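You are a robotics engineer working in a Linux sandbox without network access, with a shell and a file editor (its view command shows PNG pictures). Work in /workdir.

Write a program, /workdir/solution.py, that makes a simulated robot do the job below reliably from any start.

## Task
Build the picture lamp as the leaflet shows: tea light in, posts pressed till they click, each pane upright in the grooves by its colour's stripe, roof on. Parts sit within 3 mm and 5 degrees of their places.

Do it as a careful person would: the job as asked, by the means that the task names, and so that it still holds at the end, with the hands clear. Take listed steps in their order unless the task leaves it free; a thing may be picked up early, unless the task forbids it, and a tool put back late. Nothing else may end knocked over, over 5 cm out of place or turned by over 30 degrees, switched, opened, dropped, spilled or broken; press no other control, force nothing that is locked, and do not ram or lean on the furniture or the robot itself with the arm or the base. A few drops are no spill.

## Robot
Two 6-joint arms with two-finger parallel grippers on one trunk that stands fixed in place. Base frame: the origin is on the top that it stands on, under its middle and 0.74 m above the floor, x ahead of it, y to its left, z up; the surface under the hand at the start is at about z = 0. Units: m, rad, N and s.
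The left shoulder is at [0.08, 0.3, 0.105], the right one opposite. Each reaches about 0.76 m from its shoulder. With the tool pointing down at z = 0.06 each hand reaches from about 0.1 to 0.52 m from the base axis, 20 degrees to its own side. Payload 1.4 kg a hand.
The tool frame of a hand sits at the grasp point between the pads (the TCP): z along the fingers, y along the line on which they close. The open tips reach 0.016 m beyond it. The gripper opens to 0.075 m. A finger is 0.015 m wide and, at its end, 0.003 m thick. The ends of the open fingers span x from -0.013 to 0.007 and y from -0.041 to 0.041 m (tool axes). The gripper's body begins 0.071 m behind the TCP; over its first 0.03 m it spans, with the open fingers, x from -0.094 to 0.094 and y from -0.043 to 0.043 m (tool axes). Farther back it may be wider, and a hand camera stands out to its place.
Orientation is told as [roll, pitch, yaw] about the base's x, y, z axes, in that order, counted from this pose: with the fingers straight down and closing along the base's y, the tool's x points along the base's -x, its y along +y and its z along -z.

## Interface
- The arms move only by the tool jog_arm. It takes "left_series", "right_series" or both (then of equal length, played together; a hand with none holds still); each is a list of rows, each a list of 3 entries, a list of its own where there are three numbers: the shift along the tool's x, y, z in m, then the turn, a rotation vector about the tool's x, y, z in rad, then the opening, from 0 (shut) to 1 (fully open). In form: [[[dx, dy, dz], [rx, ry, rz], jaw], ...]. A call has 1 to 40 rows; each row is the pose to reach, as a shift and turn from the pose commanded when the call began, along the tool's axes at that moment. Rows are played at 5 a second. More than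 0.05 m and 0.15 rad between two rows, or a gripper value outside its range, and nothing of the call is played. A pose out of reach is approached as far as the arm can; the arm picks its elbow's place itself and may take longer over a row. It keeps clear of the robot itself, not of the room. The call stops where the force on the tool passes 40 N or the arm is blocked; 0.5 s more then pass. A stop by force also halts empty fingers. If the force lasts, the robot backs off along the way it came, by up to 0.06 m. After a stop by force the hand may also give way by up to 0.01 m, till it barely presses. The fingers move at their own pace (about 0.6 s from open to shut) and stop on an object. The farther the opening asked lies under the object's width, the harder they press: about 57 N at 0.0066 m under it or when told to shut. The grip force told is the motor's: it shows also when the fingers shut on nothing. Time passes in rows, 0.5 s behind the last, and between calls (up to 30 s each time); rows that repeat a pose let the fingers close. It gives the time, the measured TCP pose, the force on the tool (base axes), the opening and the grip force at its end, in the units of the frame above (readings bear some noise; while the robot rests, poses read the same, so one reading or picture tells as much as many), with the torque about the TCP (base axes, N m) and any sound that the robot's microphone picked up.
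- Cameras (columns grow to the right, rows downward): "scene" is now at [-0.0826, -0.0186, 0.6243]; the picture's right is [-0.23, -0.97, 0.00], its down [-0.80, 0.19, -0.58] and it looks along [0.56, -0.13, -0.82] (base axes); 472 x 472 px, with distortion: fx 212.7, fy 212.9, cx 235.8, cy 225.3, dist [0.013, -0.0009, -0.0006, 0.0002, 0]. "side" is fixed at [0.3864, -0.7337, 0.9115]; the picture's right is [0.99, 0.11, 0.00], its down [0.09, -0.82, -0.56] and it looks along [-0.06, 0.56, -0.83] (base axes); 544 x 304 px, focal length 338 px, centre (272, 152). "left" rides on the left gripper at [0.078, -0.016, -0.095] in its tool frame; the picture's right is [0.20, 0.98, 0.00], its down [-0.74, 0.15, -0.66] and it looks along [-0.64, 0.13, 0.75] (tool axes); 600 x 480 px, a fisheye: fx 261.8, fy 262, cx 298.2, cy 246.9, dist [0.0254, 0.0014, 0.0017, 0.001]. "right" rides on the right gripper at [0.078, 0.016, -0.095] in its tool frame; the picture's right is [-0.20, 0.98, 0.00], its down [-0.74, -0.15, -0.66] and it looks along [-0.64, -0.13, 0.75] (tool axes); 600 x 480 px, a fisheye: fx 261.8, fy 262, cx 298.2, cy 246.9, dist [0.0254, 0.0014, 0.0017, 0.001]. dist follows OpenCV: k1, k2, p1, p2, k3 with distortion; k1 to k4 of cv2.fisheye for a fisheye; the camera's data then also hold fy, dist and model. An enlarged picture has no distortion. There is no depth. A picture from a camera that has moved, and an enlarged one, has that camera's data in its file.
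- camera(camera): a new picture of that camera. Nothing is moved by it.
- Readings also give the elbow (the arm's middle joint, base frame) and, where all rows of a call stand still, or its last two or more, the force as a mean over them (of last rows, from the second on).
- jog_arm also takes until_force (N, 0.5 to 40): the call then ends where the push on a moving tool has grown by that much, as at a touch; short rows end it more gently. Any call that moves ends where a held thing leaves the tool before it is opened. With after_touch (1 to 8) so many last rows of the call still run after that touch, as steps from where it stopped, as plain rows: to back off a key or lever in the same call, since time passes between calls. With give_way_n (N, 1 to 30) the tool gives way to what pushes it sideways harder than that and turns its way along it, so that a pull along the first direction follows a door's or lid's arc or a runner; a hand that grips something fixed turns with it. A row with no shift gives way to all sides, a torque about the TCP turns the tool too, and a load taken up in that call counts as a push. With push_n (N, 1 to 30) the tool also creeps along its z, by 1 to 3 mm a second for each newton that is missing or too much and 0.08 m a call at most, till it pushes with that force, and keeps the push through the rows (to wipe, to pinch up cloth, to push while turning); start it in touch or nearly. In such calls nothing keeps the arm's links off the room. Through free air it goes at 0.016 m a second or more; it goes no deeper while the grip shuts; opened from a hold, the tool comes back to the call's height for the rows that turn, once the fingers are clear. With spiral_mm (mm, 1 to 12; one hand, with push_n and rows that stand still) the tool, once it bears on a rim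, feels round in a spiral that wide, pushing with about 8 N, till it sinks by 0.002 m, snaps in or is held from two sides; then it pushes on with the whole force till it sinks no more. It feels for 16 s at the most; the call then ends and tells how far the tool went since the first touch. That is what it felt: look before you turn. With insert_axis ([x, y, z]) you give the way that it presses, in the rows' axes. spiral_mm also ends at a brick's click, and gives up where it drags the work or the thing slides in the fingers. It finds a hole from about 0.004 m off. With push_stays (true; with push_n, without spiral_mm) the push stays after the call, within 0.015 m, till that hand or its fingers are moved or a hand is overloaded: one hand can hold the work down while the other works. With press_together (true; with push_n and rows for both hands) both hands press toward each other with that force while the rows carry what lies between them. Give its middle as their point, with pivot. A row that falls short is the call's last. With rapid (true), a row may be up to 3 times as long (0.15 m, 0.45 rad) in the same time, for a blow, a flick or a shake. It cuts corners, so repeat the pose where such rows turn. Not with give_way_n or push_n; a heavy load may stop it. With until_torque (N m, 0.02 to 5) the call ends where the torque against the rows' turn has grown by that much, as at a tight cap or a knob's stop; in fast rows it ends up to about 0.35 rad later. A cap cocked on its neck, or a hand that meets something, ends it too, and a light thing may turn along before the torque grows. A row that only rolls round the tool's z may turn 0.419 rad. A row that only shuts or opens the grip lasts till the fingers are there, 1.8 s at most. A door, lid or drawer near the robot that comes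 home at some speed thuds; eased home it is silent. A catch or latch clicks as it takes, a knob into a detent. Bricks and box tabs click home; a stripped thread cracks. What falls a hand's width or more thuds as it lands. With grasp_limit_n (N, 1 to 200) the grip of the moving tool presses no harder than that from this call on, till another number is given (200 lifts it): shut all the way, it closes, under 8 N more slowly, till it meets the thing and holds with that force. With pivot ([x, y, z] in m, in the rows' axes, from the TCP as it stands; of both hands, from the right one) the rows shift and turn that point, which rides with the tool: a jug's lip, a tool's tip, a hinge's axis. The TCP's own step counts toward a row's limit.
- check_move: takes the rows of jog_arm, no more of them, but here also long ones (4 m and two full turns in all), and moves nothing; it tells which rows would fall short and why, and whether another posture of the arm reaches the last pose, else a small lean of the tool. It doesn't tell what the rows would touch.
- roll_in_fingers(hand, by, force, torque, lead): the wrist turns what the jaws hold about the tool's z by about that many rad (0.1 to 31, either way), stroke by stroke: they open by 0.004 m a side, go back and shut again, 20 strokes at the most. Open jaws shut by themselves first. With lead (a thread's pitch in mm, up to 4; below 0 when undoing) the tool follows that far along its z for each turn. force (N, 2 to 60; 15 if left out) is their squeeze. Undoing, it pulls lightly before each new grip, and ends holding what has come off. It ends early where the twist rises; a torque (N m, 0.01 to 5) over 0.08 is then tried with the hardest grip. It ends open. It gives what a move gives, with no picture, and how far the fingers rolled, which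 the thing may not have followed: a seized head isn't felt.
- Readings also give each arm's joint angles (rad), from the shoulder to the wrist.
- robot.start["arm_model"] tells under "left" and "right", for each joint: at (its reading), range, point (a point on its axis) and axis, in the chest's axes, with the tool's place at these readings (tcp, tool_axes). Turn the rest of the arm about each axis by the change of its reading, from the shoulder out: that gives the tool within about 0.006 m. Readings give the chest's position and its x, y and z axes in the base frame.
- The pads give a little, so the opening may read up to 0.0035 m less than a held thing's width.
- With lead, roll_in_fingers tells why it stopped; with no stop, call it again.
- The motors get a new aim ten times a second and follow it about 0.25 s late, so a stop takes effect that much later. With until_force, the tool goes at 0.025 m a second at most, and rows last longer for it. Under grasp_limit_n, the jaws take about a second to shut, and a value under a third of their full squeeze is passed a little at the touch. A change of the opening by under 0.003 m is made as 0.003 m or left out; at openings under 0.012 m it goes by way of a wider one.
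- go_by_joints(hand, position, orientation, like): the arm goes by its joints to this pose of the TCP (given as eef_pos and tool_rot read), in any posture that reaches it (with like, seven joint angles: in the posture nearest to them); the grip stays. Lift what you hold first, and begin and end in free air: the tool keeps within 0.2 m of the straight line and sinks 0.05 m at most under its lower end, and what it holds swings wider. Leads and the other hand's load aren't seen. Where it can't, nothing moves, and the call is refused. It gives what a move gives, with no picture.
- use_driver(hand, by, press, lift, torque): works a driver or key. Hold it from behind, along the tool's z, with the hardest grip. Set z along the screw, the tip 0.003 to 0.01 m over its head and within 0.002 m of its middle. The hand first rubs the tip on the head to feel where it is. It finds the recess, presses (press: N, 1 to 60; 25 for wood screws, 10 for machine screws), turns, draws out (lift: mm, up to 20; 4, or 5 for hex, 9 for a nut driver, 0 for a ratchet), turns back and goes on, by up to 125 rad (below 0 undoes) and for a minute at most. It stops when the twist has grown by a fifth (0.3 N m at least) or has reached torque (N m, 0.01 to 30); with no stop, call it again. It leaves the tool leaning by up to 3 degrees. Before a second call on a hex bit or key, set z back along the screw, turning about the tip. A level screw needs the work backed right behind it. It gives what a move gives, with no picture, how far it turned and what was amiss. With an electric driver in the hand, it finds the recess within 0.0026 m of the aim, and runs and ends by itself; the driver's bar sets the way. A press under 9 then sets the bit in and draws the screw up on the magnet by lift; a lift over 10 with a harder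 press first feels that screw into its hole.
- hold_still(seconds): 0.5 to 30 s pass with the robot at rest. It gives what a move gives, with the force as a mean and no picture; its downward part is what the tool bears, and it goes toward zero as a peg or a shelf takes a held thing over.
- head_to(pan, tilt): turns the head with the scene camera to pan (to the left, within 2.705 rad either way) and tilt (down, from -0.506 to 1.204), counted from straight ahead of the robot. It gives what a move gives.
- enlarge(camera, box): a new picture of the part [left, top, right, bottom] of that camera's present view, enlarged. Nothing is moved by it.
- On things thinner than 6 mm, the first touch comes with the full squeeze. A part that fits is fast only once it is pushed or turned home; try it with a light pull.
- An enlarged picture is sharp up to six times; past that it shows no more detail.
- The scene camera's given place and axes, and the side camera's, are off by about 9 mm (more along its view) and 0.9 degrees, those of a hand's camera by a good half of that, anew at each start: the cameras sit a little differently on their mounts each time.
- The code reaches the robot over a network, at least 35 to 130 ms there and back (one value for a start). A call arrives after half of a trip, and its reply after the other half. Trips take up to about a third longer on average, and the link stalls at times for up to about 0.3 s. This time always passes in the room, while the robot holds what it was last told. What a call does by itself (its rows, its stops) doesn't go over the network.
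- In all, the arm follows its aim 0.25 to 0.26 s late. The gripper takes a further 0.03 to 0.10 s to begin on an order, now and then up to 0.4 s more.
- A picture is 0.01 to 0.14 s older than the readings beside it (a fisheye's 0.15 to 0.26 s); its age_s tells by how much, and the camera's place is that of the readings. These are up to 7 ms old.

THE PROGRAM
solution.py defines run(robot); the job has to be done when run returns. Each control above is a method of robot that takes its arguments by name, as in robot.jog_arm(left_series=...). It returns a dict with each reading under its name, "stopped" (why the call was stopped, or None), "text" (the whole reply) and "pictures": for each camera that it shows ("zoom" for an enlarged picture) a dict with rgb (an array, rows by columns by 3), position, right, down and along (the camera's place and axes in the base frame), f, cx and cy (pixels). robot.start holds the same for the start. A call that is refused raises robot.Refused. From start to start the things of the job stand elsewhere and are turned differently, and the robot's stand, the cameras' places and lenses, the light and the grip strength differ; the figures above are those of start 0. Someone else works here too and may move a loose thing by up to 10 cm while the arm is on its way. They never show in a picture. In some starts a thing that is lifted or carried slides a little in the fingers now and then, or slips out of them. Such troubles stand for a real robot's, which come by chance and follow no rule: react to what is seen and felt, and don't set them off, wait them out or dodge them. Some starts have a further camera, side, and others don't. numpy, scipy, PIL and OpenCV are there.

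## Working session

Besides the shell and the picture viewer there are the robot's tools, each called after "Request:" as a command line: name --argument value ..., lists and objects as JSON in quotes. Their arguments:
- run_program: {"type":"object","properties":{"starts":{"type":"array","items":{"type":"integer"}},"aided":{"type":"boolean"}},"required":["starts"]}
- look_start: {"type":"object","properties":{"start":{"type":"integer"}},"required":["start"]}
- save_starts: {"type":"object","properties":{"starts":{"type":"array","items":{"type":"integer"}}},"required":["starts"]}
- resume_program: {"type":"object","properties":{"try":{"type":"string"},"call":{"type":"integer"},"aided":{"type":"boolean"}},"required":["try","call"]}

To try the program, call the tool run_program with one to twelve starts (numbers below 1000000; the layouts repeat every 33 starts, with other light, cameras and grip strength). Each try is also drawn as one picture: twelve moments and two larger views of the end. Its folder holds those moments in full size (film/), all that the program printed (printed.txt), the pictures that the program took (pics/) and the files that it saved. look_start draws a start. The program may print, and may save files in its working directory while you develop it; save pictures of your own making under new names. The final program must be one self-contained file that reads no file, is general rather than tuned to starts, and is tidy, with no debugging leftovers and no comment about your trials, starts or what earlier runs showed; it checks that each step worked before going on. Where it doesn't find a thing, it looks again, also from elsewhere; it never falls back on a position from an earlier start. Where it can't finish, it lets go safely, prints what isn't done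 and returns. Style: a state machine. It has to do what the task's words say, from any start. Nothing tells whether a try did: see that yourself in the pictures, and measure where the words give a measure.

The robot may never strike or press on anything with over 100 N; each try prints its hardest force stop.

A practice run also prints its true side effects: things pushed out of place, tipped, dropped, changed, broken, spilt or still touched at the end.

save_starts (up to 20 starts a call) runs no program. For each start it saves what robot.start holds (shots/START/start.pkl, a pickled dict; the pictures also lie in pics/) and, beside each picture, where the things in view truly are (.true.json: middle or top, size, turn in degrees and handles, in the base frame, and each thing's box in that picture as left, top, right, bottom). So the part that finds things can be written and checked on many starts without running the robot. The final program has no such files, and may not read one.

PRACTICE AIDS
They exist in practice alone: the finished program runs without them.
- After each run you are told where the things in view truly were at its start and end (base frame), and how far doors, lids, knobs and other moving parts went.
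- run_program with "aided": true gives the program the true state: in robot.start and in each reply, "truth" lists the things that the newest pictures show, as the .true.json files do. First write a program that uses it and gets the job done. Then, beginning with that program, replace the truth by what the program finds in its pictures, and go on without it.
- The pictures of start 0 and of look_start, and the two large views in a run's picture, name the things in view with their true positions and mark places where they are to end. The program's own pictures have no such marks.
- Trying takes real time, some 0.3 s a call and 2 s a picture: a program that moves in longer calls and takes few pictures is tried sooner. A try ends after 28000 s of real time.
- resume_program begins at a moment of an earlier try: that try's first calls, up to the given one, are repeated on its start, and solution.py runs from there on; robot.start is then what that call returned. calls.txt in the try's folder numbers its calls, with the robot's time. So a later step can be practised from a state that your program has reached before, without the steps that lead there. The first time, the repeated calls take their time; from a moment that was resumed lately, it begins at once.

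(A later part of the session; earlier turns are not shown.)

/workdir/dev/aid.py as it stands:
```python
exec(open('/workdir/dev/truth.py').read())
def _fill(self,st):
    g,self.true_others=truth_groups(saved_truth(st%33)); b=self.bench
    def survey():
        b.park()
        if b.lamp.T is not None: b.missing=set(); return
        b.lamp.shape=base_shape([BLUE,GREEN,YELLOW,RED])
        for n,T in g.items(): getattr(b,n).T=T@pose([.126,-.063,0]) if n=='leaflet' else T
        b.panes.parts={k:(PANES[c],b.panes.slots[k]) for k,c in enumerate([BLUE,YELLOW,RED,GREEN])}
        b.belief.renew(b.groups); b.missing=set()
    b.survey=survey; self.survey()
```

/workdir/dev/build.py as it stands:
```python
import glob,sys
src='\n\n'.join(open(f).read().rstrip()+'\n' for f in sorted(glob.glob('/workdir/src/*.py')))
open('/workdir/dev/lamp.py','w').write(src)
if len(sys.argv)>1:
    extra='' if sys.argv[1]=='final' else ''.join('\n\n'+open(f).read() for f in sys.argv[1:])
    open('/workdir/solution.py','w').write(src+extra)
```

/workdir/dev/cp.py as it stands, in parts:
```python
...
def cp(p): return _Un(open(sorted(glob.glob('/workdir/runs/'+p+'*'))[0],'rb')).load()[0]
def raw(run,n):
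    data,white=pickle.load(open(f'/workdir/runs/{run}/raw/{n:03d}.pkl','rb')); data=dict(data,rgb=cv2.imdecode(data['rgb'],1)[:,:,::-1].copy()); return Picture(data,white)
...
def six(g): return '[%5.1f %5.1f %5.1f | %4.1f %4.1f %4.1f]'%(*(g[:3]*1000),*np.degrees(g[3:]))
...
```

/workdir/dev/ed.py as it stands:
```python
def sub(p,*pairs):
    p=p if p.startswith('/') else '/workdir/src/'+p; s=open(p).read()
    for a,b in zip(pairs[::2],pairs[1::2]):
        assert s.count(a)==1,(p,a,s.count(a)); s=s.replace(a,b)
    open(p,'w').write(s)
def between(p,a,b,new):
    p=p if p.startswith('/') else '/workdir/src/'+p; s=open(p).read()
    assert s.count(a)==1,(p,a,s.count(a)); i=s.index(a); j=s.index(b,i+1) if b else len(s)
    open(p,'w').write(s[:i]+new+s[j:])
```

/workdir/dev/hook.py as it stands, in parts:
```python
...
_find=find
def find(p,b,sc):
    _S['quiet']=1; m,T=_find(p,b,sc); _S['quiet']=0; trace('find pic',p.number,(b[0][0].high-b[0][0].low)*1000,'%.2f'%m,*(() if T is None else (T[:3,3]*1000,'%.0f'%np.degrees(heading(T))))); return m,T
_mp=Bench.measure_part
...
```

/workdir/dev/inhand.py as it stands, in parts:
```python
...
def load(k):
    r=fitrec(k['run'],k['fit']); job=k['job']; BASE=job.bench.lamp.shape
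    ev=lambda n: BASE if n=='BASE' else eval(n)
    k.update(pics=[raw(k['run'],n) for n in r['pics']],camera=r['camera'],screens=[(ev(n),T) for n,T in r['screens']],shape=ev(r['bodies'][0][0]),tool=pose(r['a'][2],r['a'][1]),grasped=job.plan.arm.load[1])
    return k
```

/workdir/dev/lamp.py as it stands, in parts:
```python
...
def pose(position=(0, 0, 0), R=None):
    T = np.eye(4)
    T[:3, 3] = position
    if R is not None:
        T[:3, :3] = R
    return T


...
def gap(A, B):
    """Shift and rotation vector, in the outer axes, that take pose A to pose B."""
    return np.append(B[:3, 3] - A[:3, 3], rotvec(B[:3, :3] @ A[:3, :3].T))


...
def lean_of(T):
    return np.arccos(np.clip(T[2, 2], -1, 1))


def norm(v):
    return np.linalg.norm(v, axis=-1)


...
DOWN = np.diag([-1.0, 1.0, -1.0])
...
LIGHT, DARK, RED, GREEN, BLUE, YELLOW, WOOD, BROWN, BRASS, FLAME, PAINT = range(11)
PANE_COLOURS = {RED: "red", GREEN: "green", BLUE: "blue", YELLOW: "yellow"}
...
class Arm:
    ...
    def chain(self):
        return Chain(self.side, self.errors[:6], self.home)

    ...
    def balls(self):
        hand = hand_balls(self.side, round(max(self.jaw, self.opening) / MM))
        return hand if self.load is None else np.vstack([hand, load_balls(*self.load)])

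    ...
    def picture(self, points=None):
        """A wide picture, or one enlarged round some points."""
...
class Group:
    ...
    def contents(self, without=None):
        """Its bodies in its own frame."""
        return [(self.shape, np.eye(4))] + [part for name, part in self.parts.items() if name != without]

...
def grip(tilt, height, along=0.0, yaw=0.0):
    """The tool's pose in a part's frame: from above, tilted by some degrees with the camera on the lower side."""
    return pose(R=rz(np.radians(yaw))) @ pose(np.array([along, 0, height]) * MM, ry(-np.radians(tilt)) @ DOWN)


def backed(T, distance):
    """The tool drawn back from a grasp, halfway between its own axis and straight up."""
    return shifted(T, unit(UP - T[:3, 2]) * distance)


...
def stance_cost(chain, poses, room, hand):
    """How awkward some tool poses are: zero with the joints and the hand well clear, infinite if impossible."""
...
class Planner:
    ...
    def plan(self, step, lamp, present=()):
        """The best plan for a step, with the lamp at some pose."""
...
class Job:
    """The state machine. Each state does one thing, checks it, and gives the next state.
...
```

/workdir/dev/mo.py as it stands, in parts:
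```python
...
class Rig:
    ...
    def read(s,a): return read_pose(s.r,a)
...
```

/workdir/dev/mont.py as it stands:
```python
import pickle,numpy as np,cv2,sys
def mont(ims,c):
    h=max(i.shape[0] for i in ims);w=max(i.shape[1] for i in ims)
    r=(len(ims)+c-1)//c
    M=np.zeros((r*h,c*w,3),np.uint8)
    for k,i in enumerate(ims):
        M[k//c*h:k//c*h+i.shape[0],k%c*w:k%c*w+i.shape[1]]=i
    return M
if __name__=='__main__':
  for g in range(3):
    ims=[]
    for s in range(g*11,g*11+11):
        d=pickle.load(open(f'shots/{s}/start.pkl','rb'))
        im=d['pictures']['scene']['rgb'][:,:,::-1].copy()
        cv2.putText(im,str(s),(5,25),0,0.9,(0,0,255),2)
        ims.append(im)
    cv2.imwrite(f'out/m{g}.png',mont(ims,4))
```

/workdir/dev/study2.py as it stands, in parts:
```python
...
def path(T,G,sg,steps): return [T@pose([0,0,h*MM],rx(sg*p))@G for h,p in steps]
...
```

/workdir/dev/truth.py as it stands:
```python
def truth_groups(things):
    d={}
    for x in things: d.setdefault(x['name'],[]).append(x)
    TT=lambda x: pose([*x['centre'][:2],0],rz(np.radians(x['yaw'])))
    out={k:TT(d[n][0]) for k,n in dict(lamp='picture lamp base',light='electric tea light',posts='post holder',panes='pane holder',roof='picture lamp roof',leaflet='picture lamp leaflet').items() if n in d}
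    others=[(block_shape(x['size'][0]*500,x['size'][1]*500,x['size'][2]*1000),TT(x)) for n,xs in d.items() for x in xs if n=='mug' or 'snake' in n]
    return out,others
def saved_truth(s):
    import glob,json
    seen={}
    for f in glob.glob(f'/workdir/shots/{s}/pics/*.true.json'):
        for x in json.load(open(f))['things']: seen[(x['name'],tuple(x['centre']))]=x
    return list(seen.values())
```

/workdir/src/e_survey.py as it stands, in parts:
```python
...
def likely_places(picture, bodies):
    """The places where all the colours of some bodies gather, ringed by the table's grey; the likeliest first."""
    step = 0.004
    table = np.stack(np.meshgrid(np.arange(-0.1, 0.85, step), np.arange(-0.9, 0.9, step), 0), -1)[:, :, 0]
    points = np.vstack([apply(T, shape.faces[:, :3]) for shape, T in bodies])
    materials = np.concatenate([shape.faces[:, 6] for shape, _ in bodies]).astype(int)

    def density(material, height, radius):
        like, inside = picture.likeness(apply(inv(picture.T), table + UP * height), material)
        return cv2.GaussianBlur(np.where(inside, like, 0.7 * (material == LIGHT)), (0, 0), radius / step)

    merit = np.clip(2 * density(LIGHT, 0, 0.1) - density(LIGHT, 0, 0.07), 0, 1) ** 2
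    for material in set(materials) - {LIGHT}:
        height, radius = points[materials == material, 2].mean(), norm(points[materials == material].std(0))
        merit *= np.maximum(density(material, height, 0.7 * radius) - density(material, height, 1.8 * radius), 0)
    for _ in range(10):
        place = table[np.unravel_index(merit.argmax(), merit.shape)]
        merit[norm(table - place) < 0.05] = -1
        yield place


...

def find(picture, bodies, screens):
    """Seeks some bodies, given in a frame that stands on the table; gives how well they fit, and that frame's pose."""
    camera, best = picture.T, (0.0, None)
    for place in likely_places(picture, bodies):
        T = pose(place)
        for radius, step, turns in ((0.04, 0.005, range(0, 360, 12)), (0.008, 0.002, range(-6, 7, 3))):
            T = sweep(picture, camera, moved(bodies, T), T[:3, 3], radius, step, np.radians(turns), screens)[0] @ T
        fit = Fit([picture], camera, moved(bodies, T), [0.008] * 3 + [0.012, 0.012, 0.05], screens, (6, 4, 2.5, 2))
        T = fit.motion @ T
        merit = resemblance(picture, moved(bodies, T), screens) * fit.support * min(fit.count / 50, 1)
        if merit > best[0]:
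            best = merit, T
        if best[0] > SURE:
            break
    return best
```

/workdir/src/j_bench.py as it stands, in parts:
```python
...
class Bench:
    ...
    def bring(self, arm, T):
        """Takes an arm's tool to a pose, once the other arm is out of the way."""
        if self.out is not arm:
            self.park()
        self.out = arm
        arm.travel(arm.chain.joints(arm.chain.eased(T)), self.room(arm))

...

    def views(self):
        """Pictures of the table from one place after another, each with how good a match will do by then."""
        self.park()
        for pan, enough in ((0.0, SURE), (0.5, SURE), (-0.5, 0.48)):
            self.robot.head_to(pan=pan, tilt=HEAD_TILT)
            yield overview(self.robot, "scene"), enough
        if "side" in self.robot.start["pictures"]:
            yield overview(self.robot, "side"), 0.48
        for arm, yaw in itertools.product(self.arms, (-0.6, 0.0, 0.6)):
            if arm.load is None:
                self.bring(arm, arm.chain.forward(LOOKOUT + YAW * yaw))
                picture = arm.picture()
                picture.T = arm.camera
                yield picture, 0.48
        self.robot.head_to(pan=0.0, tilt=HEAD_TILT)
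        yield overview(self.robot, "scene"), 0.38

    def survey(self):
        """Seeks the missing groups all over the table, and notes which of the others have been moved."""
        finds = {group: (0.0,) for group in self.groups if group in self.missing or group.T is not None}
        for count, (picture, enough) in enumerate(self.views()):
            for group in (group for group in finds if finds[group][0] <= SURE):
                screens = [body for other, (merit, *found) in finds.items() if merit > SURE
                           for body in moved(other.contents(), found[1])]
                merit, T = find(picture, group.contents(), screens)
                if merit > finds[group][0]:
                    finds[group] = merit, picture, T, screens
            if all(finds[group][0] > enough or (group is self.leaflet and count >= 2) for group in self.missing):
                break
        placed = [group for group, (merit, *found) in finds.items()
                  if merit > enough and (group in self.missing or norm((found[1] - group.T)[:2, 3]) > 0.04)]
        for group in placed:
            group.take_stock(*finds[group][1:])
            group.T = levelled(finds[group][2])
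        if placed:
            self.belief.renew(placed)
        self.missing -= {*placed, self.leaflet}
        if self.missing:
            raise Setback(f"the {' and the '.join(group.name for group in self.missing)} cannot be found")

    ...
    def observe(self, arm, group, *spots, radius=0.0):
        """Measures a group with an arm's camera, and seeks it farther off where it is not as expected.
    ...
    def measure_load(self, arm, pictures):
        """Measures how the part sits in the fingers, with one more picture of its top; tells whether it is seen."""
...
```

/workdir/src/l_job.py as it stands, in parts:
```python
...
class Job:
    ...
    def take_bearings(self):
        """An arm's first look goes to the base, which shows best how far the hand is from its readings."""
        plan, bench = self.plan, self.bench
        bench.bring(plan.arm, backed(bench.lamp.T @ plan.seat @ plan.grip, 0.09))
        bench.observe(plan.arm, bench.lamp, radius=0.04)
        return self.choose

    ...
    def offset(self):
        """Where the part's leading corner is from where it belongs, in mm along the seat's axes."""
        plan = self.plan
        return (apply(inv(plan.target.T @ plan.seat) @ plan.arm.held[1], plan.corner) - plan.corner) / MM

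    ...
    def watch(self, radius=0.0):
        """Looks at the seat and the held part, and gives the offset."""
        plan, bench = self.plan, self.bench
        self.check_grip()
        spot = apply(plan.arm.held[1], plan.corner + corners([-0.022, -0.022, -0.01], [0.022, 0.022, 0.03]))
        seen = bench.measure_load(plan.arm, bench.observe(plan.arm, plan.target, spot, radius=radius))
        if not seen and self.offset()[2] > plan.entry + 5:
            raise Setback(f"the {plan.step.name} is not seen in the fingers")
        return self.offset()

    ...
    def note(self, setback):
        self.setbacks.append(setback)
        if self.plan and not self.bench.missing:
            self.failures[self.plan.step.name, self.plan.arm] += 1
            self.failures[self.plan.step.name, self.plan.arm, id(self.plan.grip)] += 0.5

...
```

View /workdir/out/a.png

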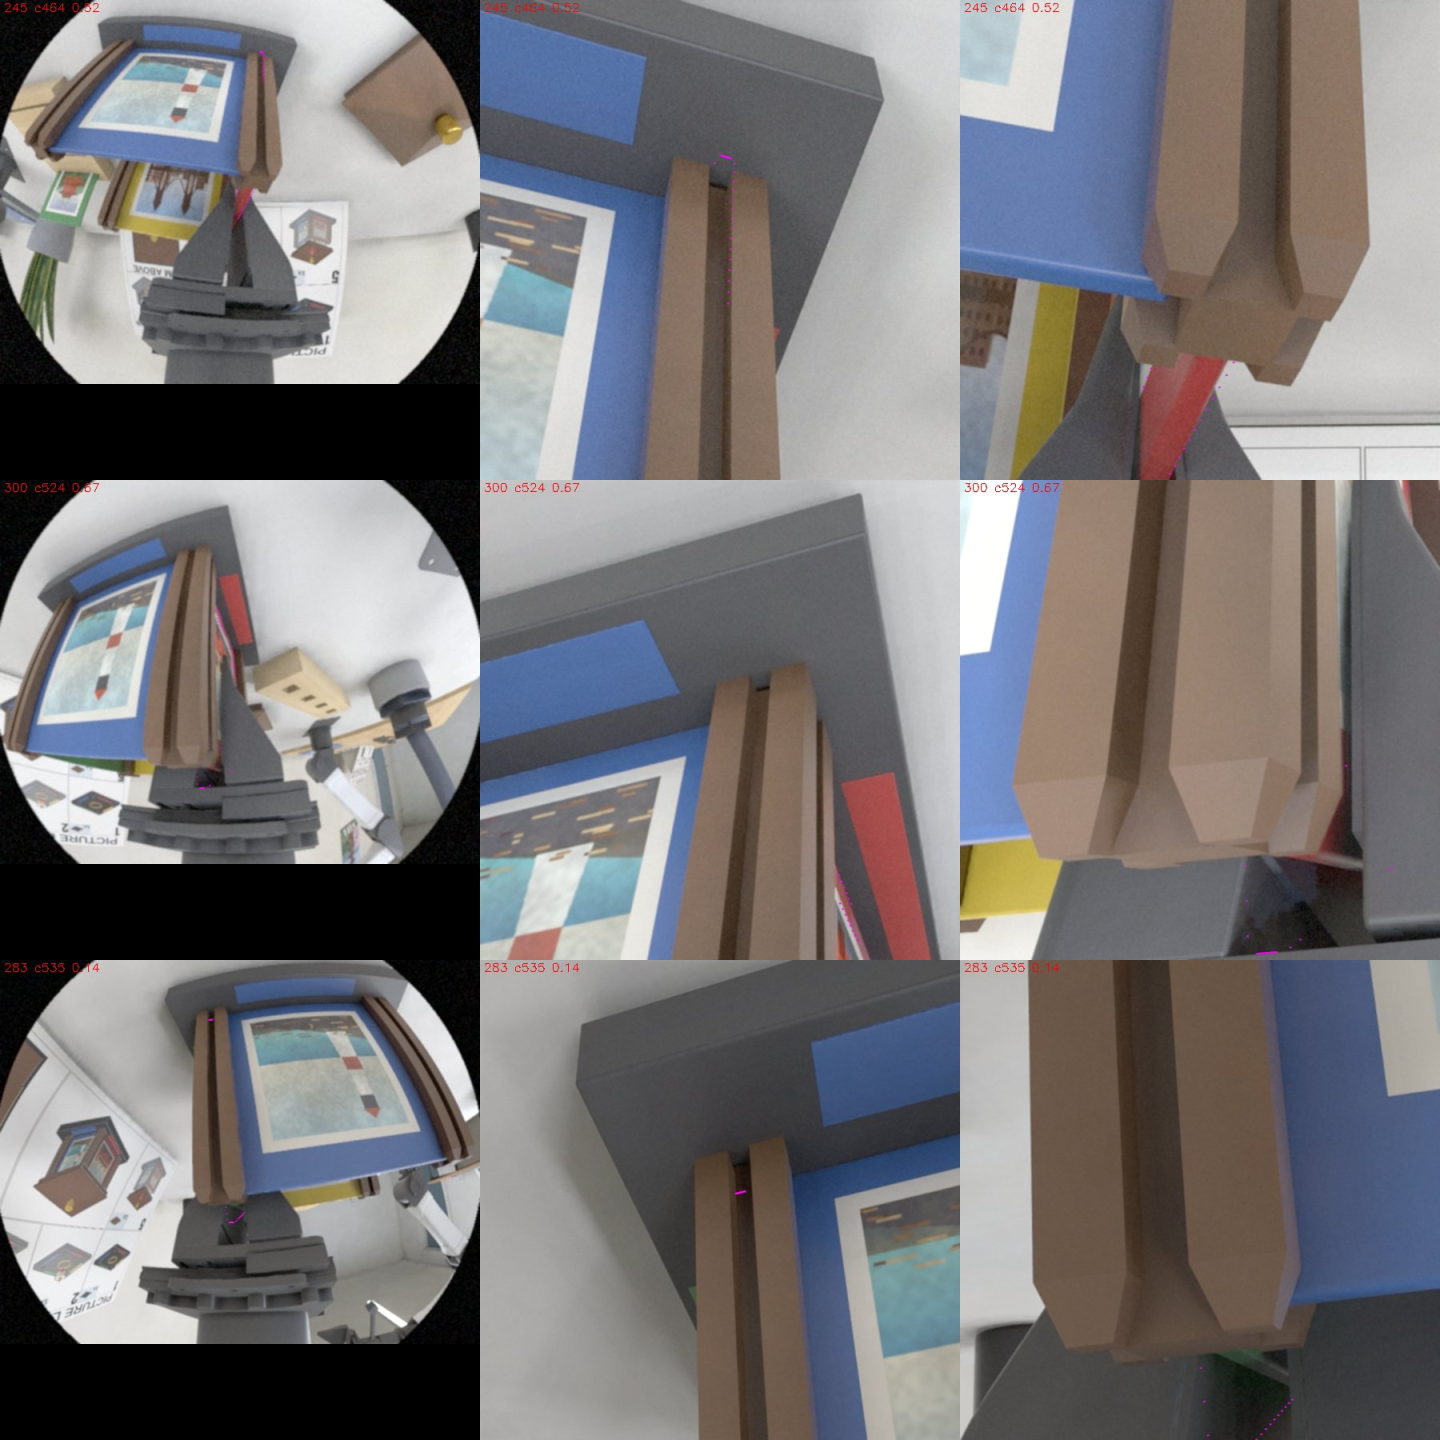

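```bash
cd /workdir; cat > /tmp/e.py <<'E'
exec(open('/workdir/dev/ed.py').read())
sub('e_survey.py','''    materials = np.concatenate([shape.faces[:, 6] for shape, _ in bodies]).astype(int)
''','''    materials = np.concatenate([shape.faces[:, 6] for shape, _ in bodies]).astype(int)
    materials[np.isin(materials, list(PANE_COLOURS))] = PAINT
''',
'''        merit *= np.maximum(density(material, height, 0.7 * radius) - density(material, height, 1.8 * radius), 0)''',
'''        merit *= np.maximum(density(material, height, 0.7 * radius) - density(material, height, 1.8 * radius), 0.001)''',
'''def find(picture, bodies, screens):
    """Seeks some bodies, given in a frame that stands on the table; gives how well they fit, and that frame's pose."""
    camera, best = picture.T, (0.0, None)
    for place in likely_places(picture, bodies):
''','''def find(picture, bodies, screens, last=None):
    """Seeks some bodies, given in a frame that stands on the table, first near that frame's last pose.

    Gives how well they fit, and the frame's pose.
    """
    camera, best = picture.T, (0.0, None)
    for place in itertools.chain([] if last is None else [last[:3, 3]], likely_places(picture, bodies)):
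''')
sub('j_bench.py','find(picture, group.contents(), screens)','find(picture, group.contents(), screens, group.T)',
'''    def views(self):''','''    def overlook(self, arm, group):
        """Takes an arm to where its camera has a whole group in view."""
        room = self.room(arm)
        stances = [(group.T @ grip(tilt, 190, -50, yaw), abs(tilt - 25) / 30)
                   for tilt in (10, 25, 40) for yaw in range(0, 360, 20)]
        T, _ = min(stances, key=lambda stance: stance[1] + stance_cost(arm.chain, stance[:1], room, arm.balls()))
        self.bring(arm, T)

    def views(self):''')
sub('l_job.py','''        bench.bring(plan.arm, backed(bench.lamp.T @ plan.seat @ plan.grip, 0.09))
        bench.observe(plan.arm, bench.lamp, radius=0.04)''','''        bench.overlook(plan.arm, bench.lamp)
        bench.observe(plan.arm, bench.lamp, radius=0.04)''',
'''        """Looks at the seat and the held part, and gives the offset."""''','''        """Looks at the seat and, unless it is hidden deep in there, at the held part; gives the offset."""''',
'''        seen = bench.measure_load(plan.arm, bench.observe(plan.arm, plan.target, spot, radius=radius))
''','''        pictures = bench.observe(plan.arm, plan.target, spot, radius=radius)
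        seen = self.offset()[2] > plan.entry - 45 and bench.measure_load(plan.arm, pictures)
''',
'''        if self.plan and not self.bench.missing:
            self.failures[self.plan.step.name, self.plan.arm] += 1
''','''        if self.plan:
            self.failures[self.plan.step.name, self.plan.arm] += not self.bench.missing
''')
E
python3 /tmp/e.py; sed -i 's/^def find(p,b,sc):/def find(p,b,sc,*a):/; s/_find(p,b,sc)/_find(p,b,sc,*a)/' dev/hook.py; python3 dev/build.py dev/hook.py; cat dev/survey_test.py; cat dev/plan_all.py; cat dev/fake.py; cat src/f_room.py
```

```text
exec(open('/workdir/dev/cp.py').read()); exec(open('/workdir/dev/truth.py').read()); import time
class R: start=pickle.load(open('/workdir/shots/0/start.pkl','rb'))
_f=find; M=[]
def find(*a): r=_f(*a); M.append('%02.0f'%(r[0]*100)); return r
for r in sorted(glob.glob('/workdir/runs/028_*')):
    s=int(r.split('start')[1]); g,_=truth_groups(saved_truth(s%33)); d=pickle.load(open(r+'/views.pkl','rb')); b=Bench(R); t=time.time(); M.clear()
    b.views=lambda: ((Picture(x,table_colour(x['rgb'])),e) for x,e in zip((stitched(v[2]) for v in d['views']),(SURE,SURE,.48)))
    b.survey()
    if 'leaflet' in g: g['leaflet']=g['leaflet']@pose([.126,-.063,0])
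    E={k:inv(T)@getattr(b,k).T for k,T in g.items()}; q=round(heading(E['lamp'])/1.571)%4; fl=-1 if abs(heading(E['panes']))>2 else 1
    print(s,*['%.0f/%.0f'%(norm(e[:2,3])*1000,(np.degrees(heading(e))+45)%90-45) for e in E.values()],list(np.roll([c for c in b.lamp.shape.materials if c in PANE_COLOURS],q))==[BLUE,GREEN,YELLOW,RED],[b.panes.parts[k][0] for k in range(4)][::fl]==[PANES[c] for c in (BLUE,YELLOW,RED,GREEN)],*M,'%.0fs'%(time.time()-t),flush=True)
import os,sys,pickle,time; sys.path.insert(0,'/workdir/dev')
exec(open('/workdir/dev/lamp.py').read()); exec(open('/workdir/dev/aid.py').read())
class R:
    start=pickle.load(open('/workdir/shots/0/start.pkl','rb'))
for st in map(int,sys.argv[1:]) if sys.argv[1:] else range(33):
    job=Job(R); _fill(job,st); b=job.bench; b.belief.sighted=set(b.arms)
    for a in b.arms: a.errors[3]=np.radians(float(os.environ.get('WP',0)))
    pass; out=[]; t=time.time()
    for _ in range(16):
        try: state=job.choose()
        except Setback as e: out.append('FAIL '+str(e)); break
        if state==job.finish: break
        if state==job.turn_lamp:
            p=job.plan; b.lamp.T=turned(b.lamp.T,job.goal_turn); b.out=p.arm
            out.append('TURN%+.0f(%s%.1f)'%(np.degrees(job.goal_turn),p.arm.side[0],p.cost)); continue
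        p=job.plan; b.out=p.arm; p.step.done=True; b.lamp.parts[p.step.name]=(p.step.shape,p.seat)
        if p.name is None: p.step.source.T=None
        else: del p.step.source.parts[p.name]
        out.append('%s:%s%.0f%s/%.1f'%(p.step.name[0].upper() if p.step.kind is not PANE_KIND else p.step.name[0],p.arm.side[0],np.degrees(lean_of(p.grip@pose(R=DOWN))),'z%.0f'%(p.grip[2,3]*1000) if p.step.kind is PANE_KIND and abs(p.grip[2,3]-.08)>.001 else '',p.cost))
    print('%2d'%st,*out,'%.0fs'%(time.time()-t),flush=True)
# kinematic dry run: clearance of the arms from things that the planner may not know
exec(open('/workdir/dev/cp.py').read()); exec(open('/workdir/dev/aid.py').read()); import time
trace=lambda *a: None; _six=six
class Fake:
    Refused=KeyError
    def __init__(s,st):
        s.start=pickle.load(open(f'/workdir/shots/{st}/start.pkl','rb')); s.log=[]; s.open={a:.075 for a in SIDES}
        s.T={a:pose(s.start[a+'_eef_pos'],Rotation.from_euler('xyz',s.start[a+'_tool_rot']).as_matrix()@DOWN) for a in SIDES}
    def jog_arm(s,**k):
        a=[a for a in SIDES if a+'_series' in k][0]; T0=s.T[a]; arm=s.job.bench.arms[SIDES.index(a)]
        for d,r,j in k[a+'_series']:
            s.T[a]=T0@pose(d,rot(r)); s.log.append((a,s.T[a],arm.balls(),s.state))
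        s.open[a]=j*.075 if j else s.job.plan.step.kind.width*MM
        return {a+'_eef_pos':s.T[a][:3,3],a+'_tool_rot':Rotation.from_matrix(s.T[a][:3,:3]@DOWN).as_euler('xyz'),a+'_opening':s.open[a],a+'_force':[0,0,0],a+'_wrist_torque':[0,0,0],'stopped':None,'heard':'snap' if s.state=='press_home' else None}
Arm.calibrate=lambda s: True
Job.report=lambda s: None
Bench.observe=lambda s,arm,*a,**k: s.belief.sighted.add(arm)
Bench.measure_part=lambda s,arm,p,g,n,*a: (g.parts[n][1],1.0)
Bench.measure_load=lambda *a: True
if __name__=='__main__':
  for st in map(int,sys.argv[1:]) if sys.argv[1:] else range(33):
    r=Fake(st); job=r.job=Job(r); r.state='prepare'; job.prepare(); _fill(job,st); b=job.bench; true=job.true_others+b.leaflet.bodies() if b.leaflet.T is not None else job.true_others
    state=job.choose; t=time.time(); msg=''
    try:
        while state: r.state=state.__name__; state=state()
    except Setback as e: msg='FAIL '+r.state+' '+str(e)
    out=[]
    for shape,T in true:
        room=Room([(shape,T)]); n=len(shape.blocks)
        for f in ('middle','axes','half','radius'): setattr(room,f,getattr(room,f)[:n])
        room.middle=room.middle+UP
        c=min((room.clearance(arm_balls(a,X,h)+[0,0,1,0]),s) for a,X,h,s in r.log)
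        if c[0]<.09: out.append('%s %.0f %s'%('leaflet' if shape is LEAFLET else 'plant' if shape.high[2]>.2 else 'mug',c[0]*1000,c[1]))
    print(st,*out,msg,'%.0fs'%(time.time()-t),flush=True)
# ---------------------------------------------------------------- keeping clear
# The moving arm is a set of balls, rows of x, y, z and radius. All else is a set of rounded boxes.

TRUNK = [(pose([0, 0, 0.05]), np.array([0.02, 0.02, 0.03]), 0.035),
         (pose([-0.1, 0, 0.33], ry(-0.3)), np.array([0.0, 0.0, 0.33]), 0.05),
         *((pose(SHOULDER[side] * [1, 1, 0.5]), np.array([0.01, 0.01, 0.05]), 0.045) for side in SIDES)]
ELBOW_ROOM = 0.415


@functools.cache
def hand_balls(side, opening):
    """The hand in the tool frame, with the jaws so many mm open."""
    rows = []
    for z in (15, 9, 2, -6, -16, -28, -42):
        x0, x1, inner, outer = (np.interp(z, FINGER[:, 0], column) for column in FINGER.T[1:])
        radius = (outer - inner) / 2
        for x in np.linspace(x0 + radius, x1 - radius, max(2, int((x1 - x0) / (radius + 5)))):
            rows += [(x, sign * (opening / 2 + inner + radius), z, radius) for sign in (-1, 1)]
    rows += [(x, y, -76, 18) for x in (-76, -54, -32, -10) for y in (-32, 0, 32)]
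    rows += [(-44, 0, z, 36) for z in (-100, -130)]
    aside = -18 if side == "left" else 18
    return np.array(rows + [(88, aside, -107, 21), (55, aside / 2, -115, 12), (25, 0, -120, 14)]) * MM


def load_balls(shape, T):
    """Points along the edges of a part's boxes."""
    rows = [apply(T @ middle, corners(-half, half) * shrink) for middle, half in shape.blocks
            for shrink in (1, [0, 1, 1], [1, 0, 1], [1, 1, 0])]
    points = np.unique(np.vstack(rows).round(5), axis=0)
    return np.column_stack([points, np.zeros(len(points))])


def arm_balls(side, tool, hand):
    """The hand's balls at a tool pose, then three along the upper arm, then forearm and wrist."""
    shoulder, elbow, wrist, _ = NOMINAL[side].links(NOMINAL[side].joints(tool))
    upper = shoulder + np.outer([0.55, 0.8, 1], elbow - shoulder)
    fore = elbow + np.outer([0.25, 0.5, 0.75, 1], wrist[:3, 3] - elbow)
    points = np.vstack([apply(tool, hand[:, :3]), upper, fore, apply(wrist, [[0, 0, WRIST], [-0.045, 0, WRIST]])])
    return np.column_stack([points, np.append(hand[:, 3], [0.04, 0.04, 0.055, 0.04, 0.04, 0.04, 0.045, 0.04, 0.04])])


class Room:
    """The table, the robot's trunk, some bodies and some balls."""

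    def __init__(self, bodies, balls=()):
        boxes = [(T @ middle, half, 0.0) for shape, T in bodies for middle, half in shape.blocks]
        boxes += TRUNK + [(pose(ball[:3]), np.zeros(3), ball[3]) for ball in balls]
        self.middle, self.axes = (np.array([T[:3, part] for T, _, _ in boxes]) for part in (3, slice(3)))
        self.half, self.radius = (np.array([box[k] for box in boxes]) for k in (1, 2))

    def clearance(self, balls):
        beyond = np.abs((balls[None, :, :3] - self.middle[:, None]) @ self.axes) - self.half[:, None]
        distance = norm(np.maximum(beyond, 0)) + np.minimum(beyond.max(2), 0) - self.radius[:, None]
        return (np.minimum(distance.min(0), balls[:, 2]) - balls[:, 3]).min()

    def spare(self, side, tool, hand):
        """The room to spare round an arm, also between its hand and its own upper arm.

        What stands beside the robot is hidden by its arms, so an elbow that leans back may not go far outward.
        """
        balls = arm_balls(side, tool, hand)
        middle, elbow = balls[[len(hand), len(hand) + 2], :3]
        axis = unit(elbow - middle)
        points = balls[:len(hand), :3] - (elbow - axis * UPPER_ARM)
        along = np.clip(points @ axis, 0, UPPER_ARM)
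        apart = norm(points - np.outer(along, axis)) - hand[:, 3] - np.interp(along, [0.01, 0.05], [0.048, 0.038])
        leans_back = (elbow - SHOULDER[side])[:2] @ (tool[:3, 3] - SHOULDER[side])[:2] < 0
        return min(apart.min(), self.clearance(balls), ELBOW_ROOM - abs(elbow[1]) * leans_back)


def find_way(chain, start, goal, room, hand, margin=0.035):
    """Joint angles that lead from start to goal with room to spare, or None.

    Close to either end, no more room is asked for than there is at that end.
    """
    def spare(q):
        return room.spare(chain.side, chain.forward(q), hand)

    def free(q):
        return spare(q) > min(margin, *(there + 0.04 * norm(q - end) for end, there in ends))

    def joined(a, b):
        return all(free(a + (b - a) * t) for t in np.linspace(0, 1, int(norm(b - a) / 0.04) + 2)[:0:-1])

    def climb(tree, index):
        return [] if index is None else climb(tree, tree[index][1]) + [tree[index][0]]

    ends = [(q, spare(q) - 0.002) for q in (start, goal)]
    if joined(start, goal):
        return [start, goal]
    rng, trees, way = np.random.default_rng(0), [[(start, None)], [(goal, None)]], None
    for attempt in range(1500):
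        grown, other = trees[attempt % 2], trees[1 - attempt % 2]
        aim = start + (goal - start) * rng.random() + rng.normal(size=6) * (0.25 + attempt / 500)
        aim = np.clip(aim, JOINT_LOW + 0.1, JOINT_HIGH - 0.1)
        parent = int(np.argmin([norm(q - aim) for q, _ in grown]))
        q = grown[parent][0] + unit(aim - grown[parent][0]) * min(0.4, norm(aim - grown[parent][0]))
        if joined(grown[parent][0], q):
            grown.append((q, parent))
            meet = int(np.argmin([norm(node - q) for node, _ in other]))
            if joined(q, other[meet][0]):
                way = (climb(grown, len(grown) - 1) + climb(other, meet)[::-1])[::-1 if attempt % 2 else 1]
                break
    if way is None:
        return None
    for _ in range(12):
        way = way[:1] + [q for a, b in itertools.pairwise(way) for q in ([(a + b) / 2, b] if norm(b - a) > 0.5 else [b])]
        first, last = sorted(rng.choice(len(way), 2, replace=False))
        if joined(way[first], way[last]):
            way = way[:first + 1] + way[last:]
    return way
```

```bash
cd /workdir; cat > /tmp/t.py <<'E'
exec(open('/workdir/dev/cp.py').read())
import re
for run,c,pics in (('031_start102','0267_take',range(148,159)),('031_start100','0538',[300])):
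    b=cp(f'{run}/cp/{c}').bench
    for n in pics:
        pic=raw(run,n)
        rank=[k for k,p in enumerate(likely_places(pic,b.lamp.contents())) if norm(p-b.lamp.T[:3,3])<.05]
        m,T=find(pic,b.lamp.contents(),[],b.lamp.T)
        print(run,n,rank,'%.2f'%m,six(gap(b.lamp.T,T)),flush=True)
E
python3 /tmp/t.py > /tmp/a.txt 2>&1 & timeout 560 python3 dev/survey_test.py; wait; cat /tmp/a.txt
```

```text
33 3/1 7/11 2/0 7/1 3/1 4/-0 True True 77 64 59 77 61 76 6s
35 11/0 12/-1 15/0 10/0 20/0 16/-0 True True 78 63 67 74 71 74 5s
38 9/1 9/-2 10/0 13/1 10/0 14/-1 True True 78 65 72 80 73 74 5s
41 14/-1 17/-11 14/-1 12/-1 18/-0 10/-1 True True 80 74 54 80 79 72 52 57 17s
49 8/-0 6/16 6/-1 10/-0 3/-1 18/-1 True True 80 76 56 80 59 73 6s
53 6/1 8/44 5/-0 8/1 5/0 6/-0 True True 84 73 72 80 81 73 6s
55 22/0 18/44 21/-0 21/-0 19/-0 34/-1 True True 79 74 70 80 78 74 6s
57 14/-0 13/35 14/0 13/0 11/0 8/0 True True 84 43 63 70 82 82 65 13s
63 15/-1 17/-1 18/-1 11/-0 21/-1 True True 84 74 59 81 81 76 6s
65 5/-0 5/-5 3/-0 4/0 5/1 9/-1 True True 79 66 68 79 70 82 5s
031_start102 148 [0] 0.73 [-19.9   3.6   2.9 | -0.1  0.8  0.7]
031_start102 149 [0] 0.73 [-15.9  -4.3   3.4 | -0.5  0.6  0.6]
031_start102 150 [0] 0.75 [-19.3  12.3   3.7 |  0.2  0.7  0.6]
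031_start102 151 [0] 0.66 [  1.6 -11.6   4.1 | -0.4 -0.3  0.1]
031_start102 152 [0, 1, 2] 0.35 [  5.5  -4.1  -3.3 |  1.3 -0.4 -2.2]
031_start102 153 [0, 7] 0.63 [ -5.8   3.2 -12.0 |  1.6  0.7 -2.0]
031_start102 154 [] 0.14 [140.6 143.1   1.2 | -0.6  0.1 -109.9]
031_start102 155 [] 0.18 [ 32.6 -279.7   2.6 |  0.0 -0.0 -88.8]
031_start102 156 [0, 1, 2, 4] 0.65 [ -0.0   2.0   6.2 |  1.2  1.3 -0.7]
031_start102 157 [0] 0.50 [ -3.8  -1.5  -0.9 |  0.5  1.6 -0.6]
031_start102 158 [0] 0.73 [-19.6   3.7   2.5 | -0.1  0.7  0.7]
031_start100 300 [0, 6] 0.61 [-21.8   2.6  -2.1 |  0.3  0.8 -0.7]
```

```bash
cd /workdir; cat > /tmp/t.py <<'E'
import os,sys,pickle,time; sys.path.insert(0,'/workdir/dev')
exec(open('/workdir/dev/lamp.py').read()); exec(open('/workdir/dev/aid.py').read())
class R:
    start=pickle.load(open('/workdir/shots/0/start.pkl','rb'))
out=[]
for st in range(33):
    job=Job(R); _fill(job,st); b=job.bench
    for s in job.stages[1]: b.lamp.parts[s.name]=(s.shape,s.seat)
    def bring(arm,T): out.append('%d%s:%.1f/%.0f'%(st,arm.side[0],stance_cost(arm.chain,[T],b.room(arm),arm.balls()),np.degrees(lean_of(T@pose(R=DOWN)))))
    b.bring=bring
    for a in b.arms: b.overlook(a,b.lamp)
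print(*out)
E
python3 /tmp/t.py
```

```text
0l:0.0/40 0r:0.0/25 1l:0.0/25 1r:0.0/25 2l:0.0/25 2r:inf/10 3l:0.0/25 3r:0.0/40 4l:0.0/40 4r:0.2/25 5l:0.0/25 5r:0.1/25 6l:0.2/25 6r:0.0/25 7l:0.0/25 7r:0.0/25 8l:0.2/40 8r:0.0/25 9l:0.0/25 9r:0.0/25 10l:0.0/25 10r:0.0/40 11l:0.0/25 11r:0.0/25 12l:0.0/25 12r:0.0/25 13l:0.0/25 13r:0.0/25 14l:0.0/25 14r:0.0/25 15l:0.0/25 15r:0.0/25 16l:0.0/40 16r:0.0/25 17l:0.3/40 17r:0.0/25 18l:0.0/25 18r:0.0/25 19l:0.2/25 19r:0.0/25 20l:0.0/25 20r:0.4/40 21l:0.0/25 21r:0.0/25 22l:0.0/40 22r:0.1/25 23l:0.0/25 23r:0.3/40 24l:0.0/25 24r:0.1/40 25l:0.0/40 25r:0.0/25 26l:0.0/25 26r:0.0/25 27l:0.0/25 27r:0.0/25 28l:0.0/25 28r:inf/10 29l:0.0/40 29r:0.0/25 30l:inf/10 30r:0.0/25 31l:inf/10 31r:0.0/25 32l:0.0/25 32r:0.0/25
```

```bash
cd /workdir; cat > /tmp/e.py <<'E'
exec(open('/workdir/dev/ed.py').read())
sub('j_bench.py','''        stances = [(group.T @ grip(tilt, 190, -50, yaw), abs(tilt - 25) / 30)
                   for tilt in (10, 25, 40) for yaw in range(0, 360, 20)]''','''        stances = [(group.T @ grip(tilt, 190, -back, yaw), abs(tilt - 25) / 30)
                   for tilt, back in ((10, 30), (25, 50), (35, 90), (45, 150)) for yaw in range(0, 360, 20)]''')
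E
python3 /tmp/e.py; python3 dev/build.py dev/hook.py; python3 /tmp/t.py
```

```text
0l:0.0/35 0r:0.0/25 1l:0.0/25 1r:0.0/25 2l:0.0/25 2r:0.1/45 3l:0.0/25 3r:0.0/35 4l:0.0/35 4r:0.2/25 5l:0.0/25 5r:0.1/25 6l:0.2/25 6r:0.0/25 7l:0.0/25 7r:0.0/25 8l:0.0/35 8r:0.0/25 9l:0.0/25 9r:0.0/25 10l:0.0/25 10r:0.0/35 11l:0.0/25 11r:0.0/25 12l:0.0/25 12r:0.0/25 13l:0.0/25 13r:0.0/25 14l:0.0/25 14r:0.0/25 15l:0.0/25 15r:0.0/25 16l:0.0/35 16r:0.0/25 17l:0.1/35 17r:0.0/25 18l:0.0/25 18r:0.0/25 19l:0.2/25 19r:0.0/25 20l:0.0/25 20r:0.2/35 21l:0.0/25 21r:0.0/25 22l:0.0/35 22r:0.1/25 23l:0.0/25 23r:0.1/35 24l:0.0/25 24r:0.0/35 25l:0.0/35 25r:0.0/25 26l:0.0/25 26r:0.0/25 27l:0.0/25 27r:0.0/25 28l:0.0/25 28r:0.0/45 29l:0.0/35 29r:0.0/25 30l:0.0/45 30r:0.0/25 31l:0.0/45 31r:0.0/25 32l:0.0/25 32r:0.0/25
```

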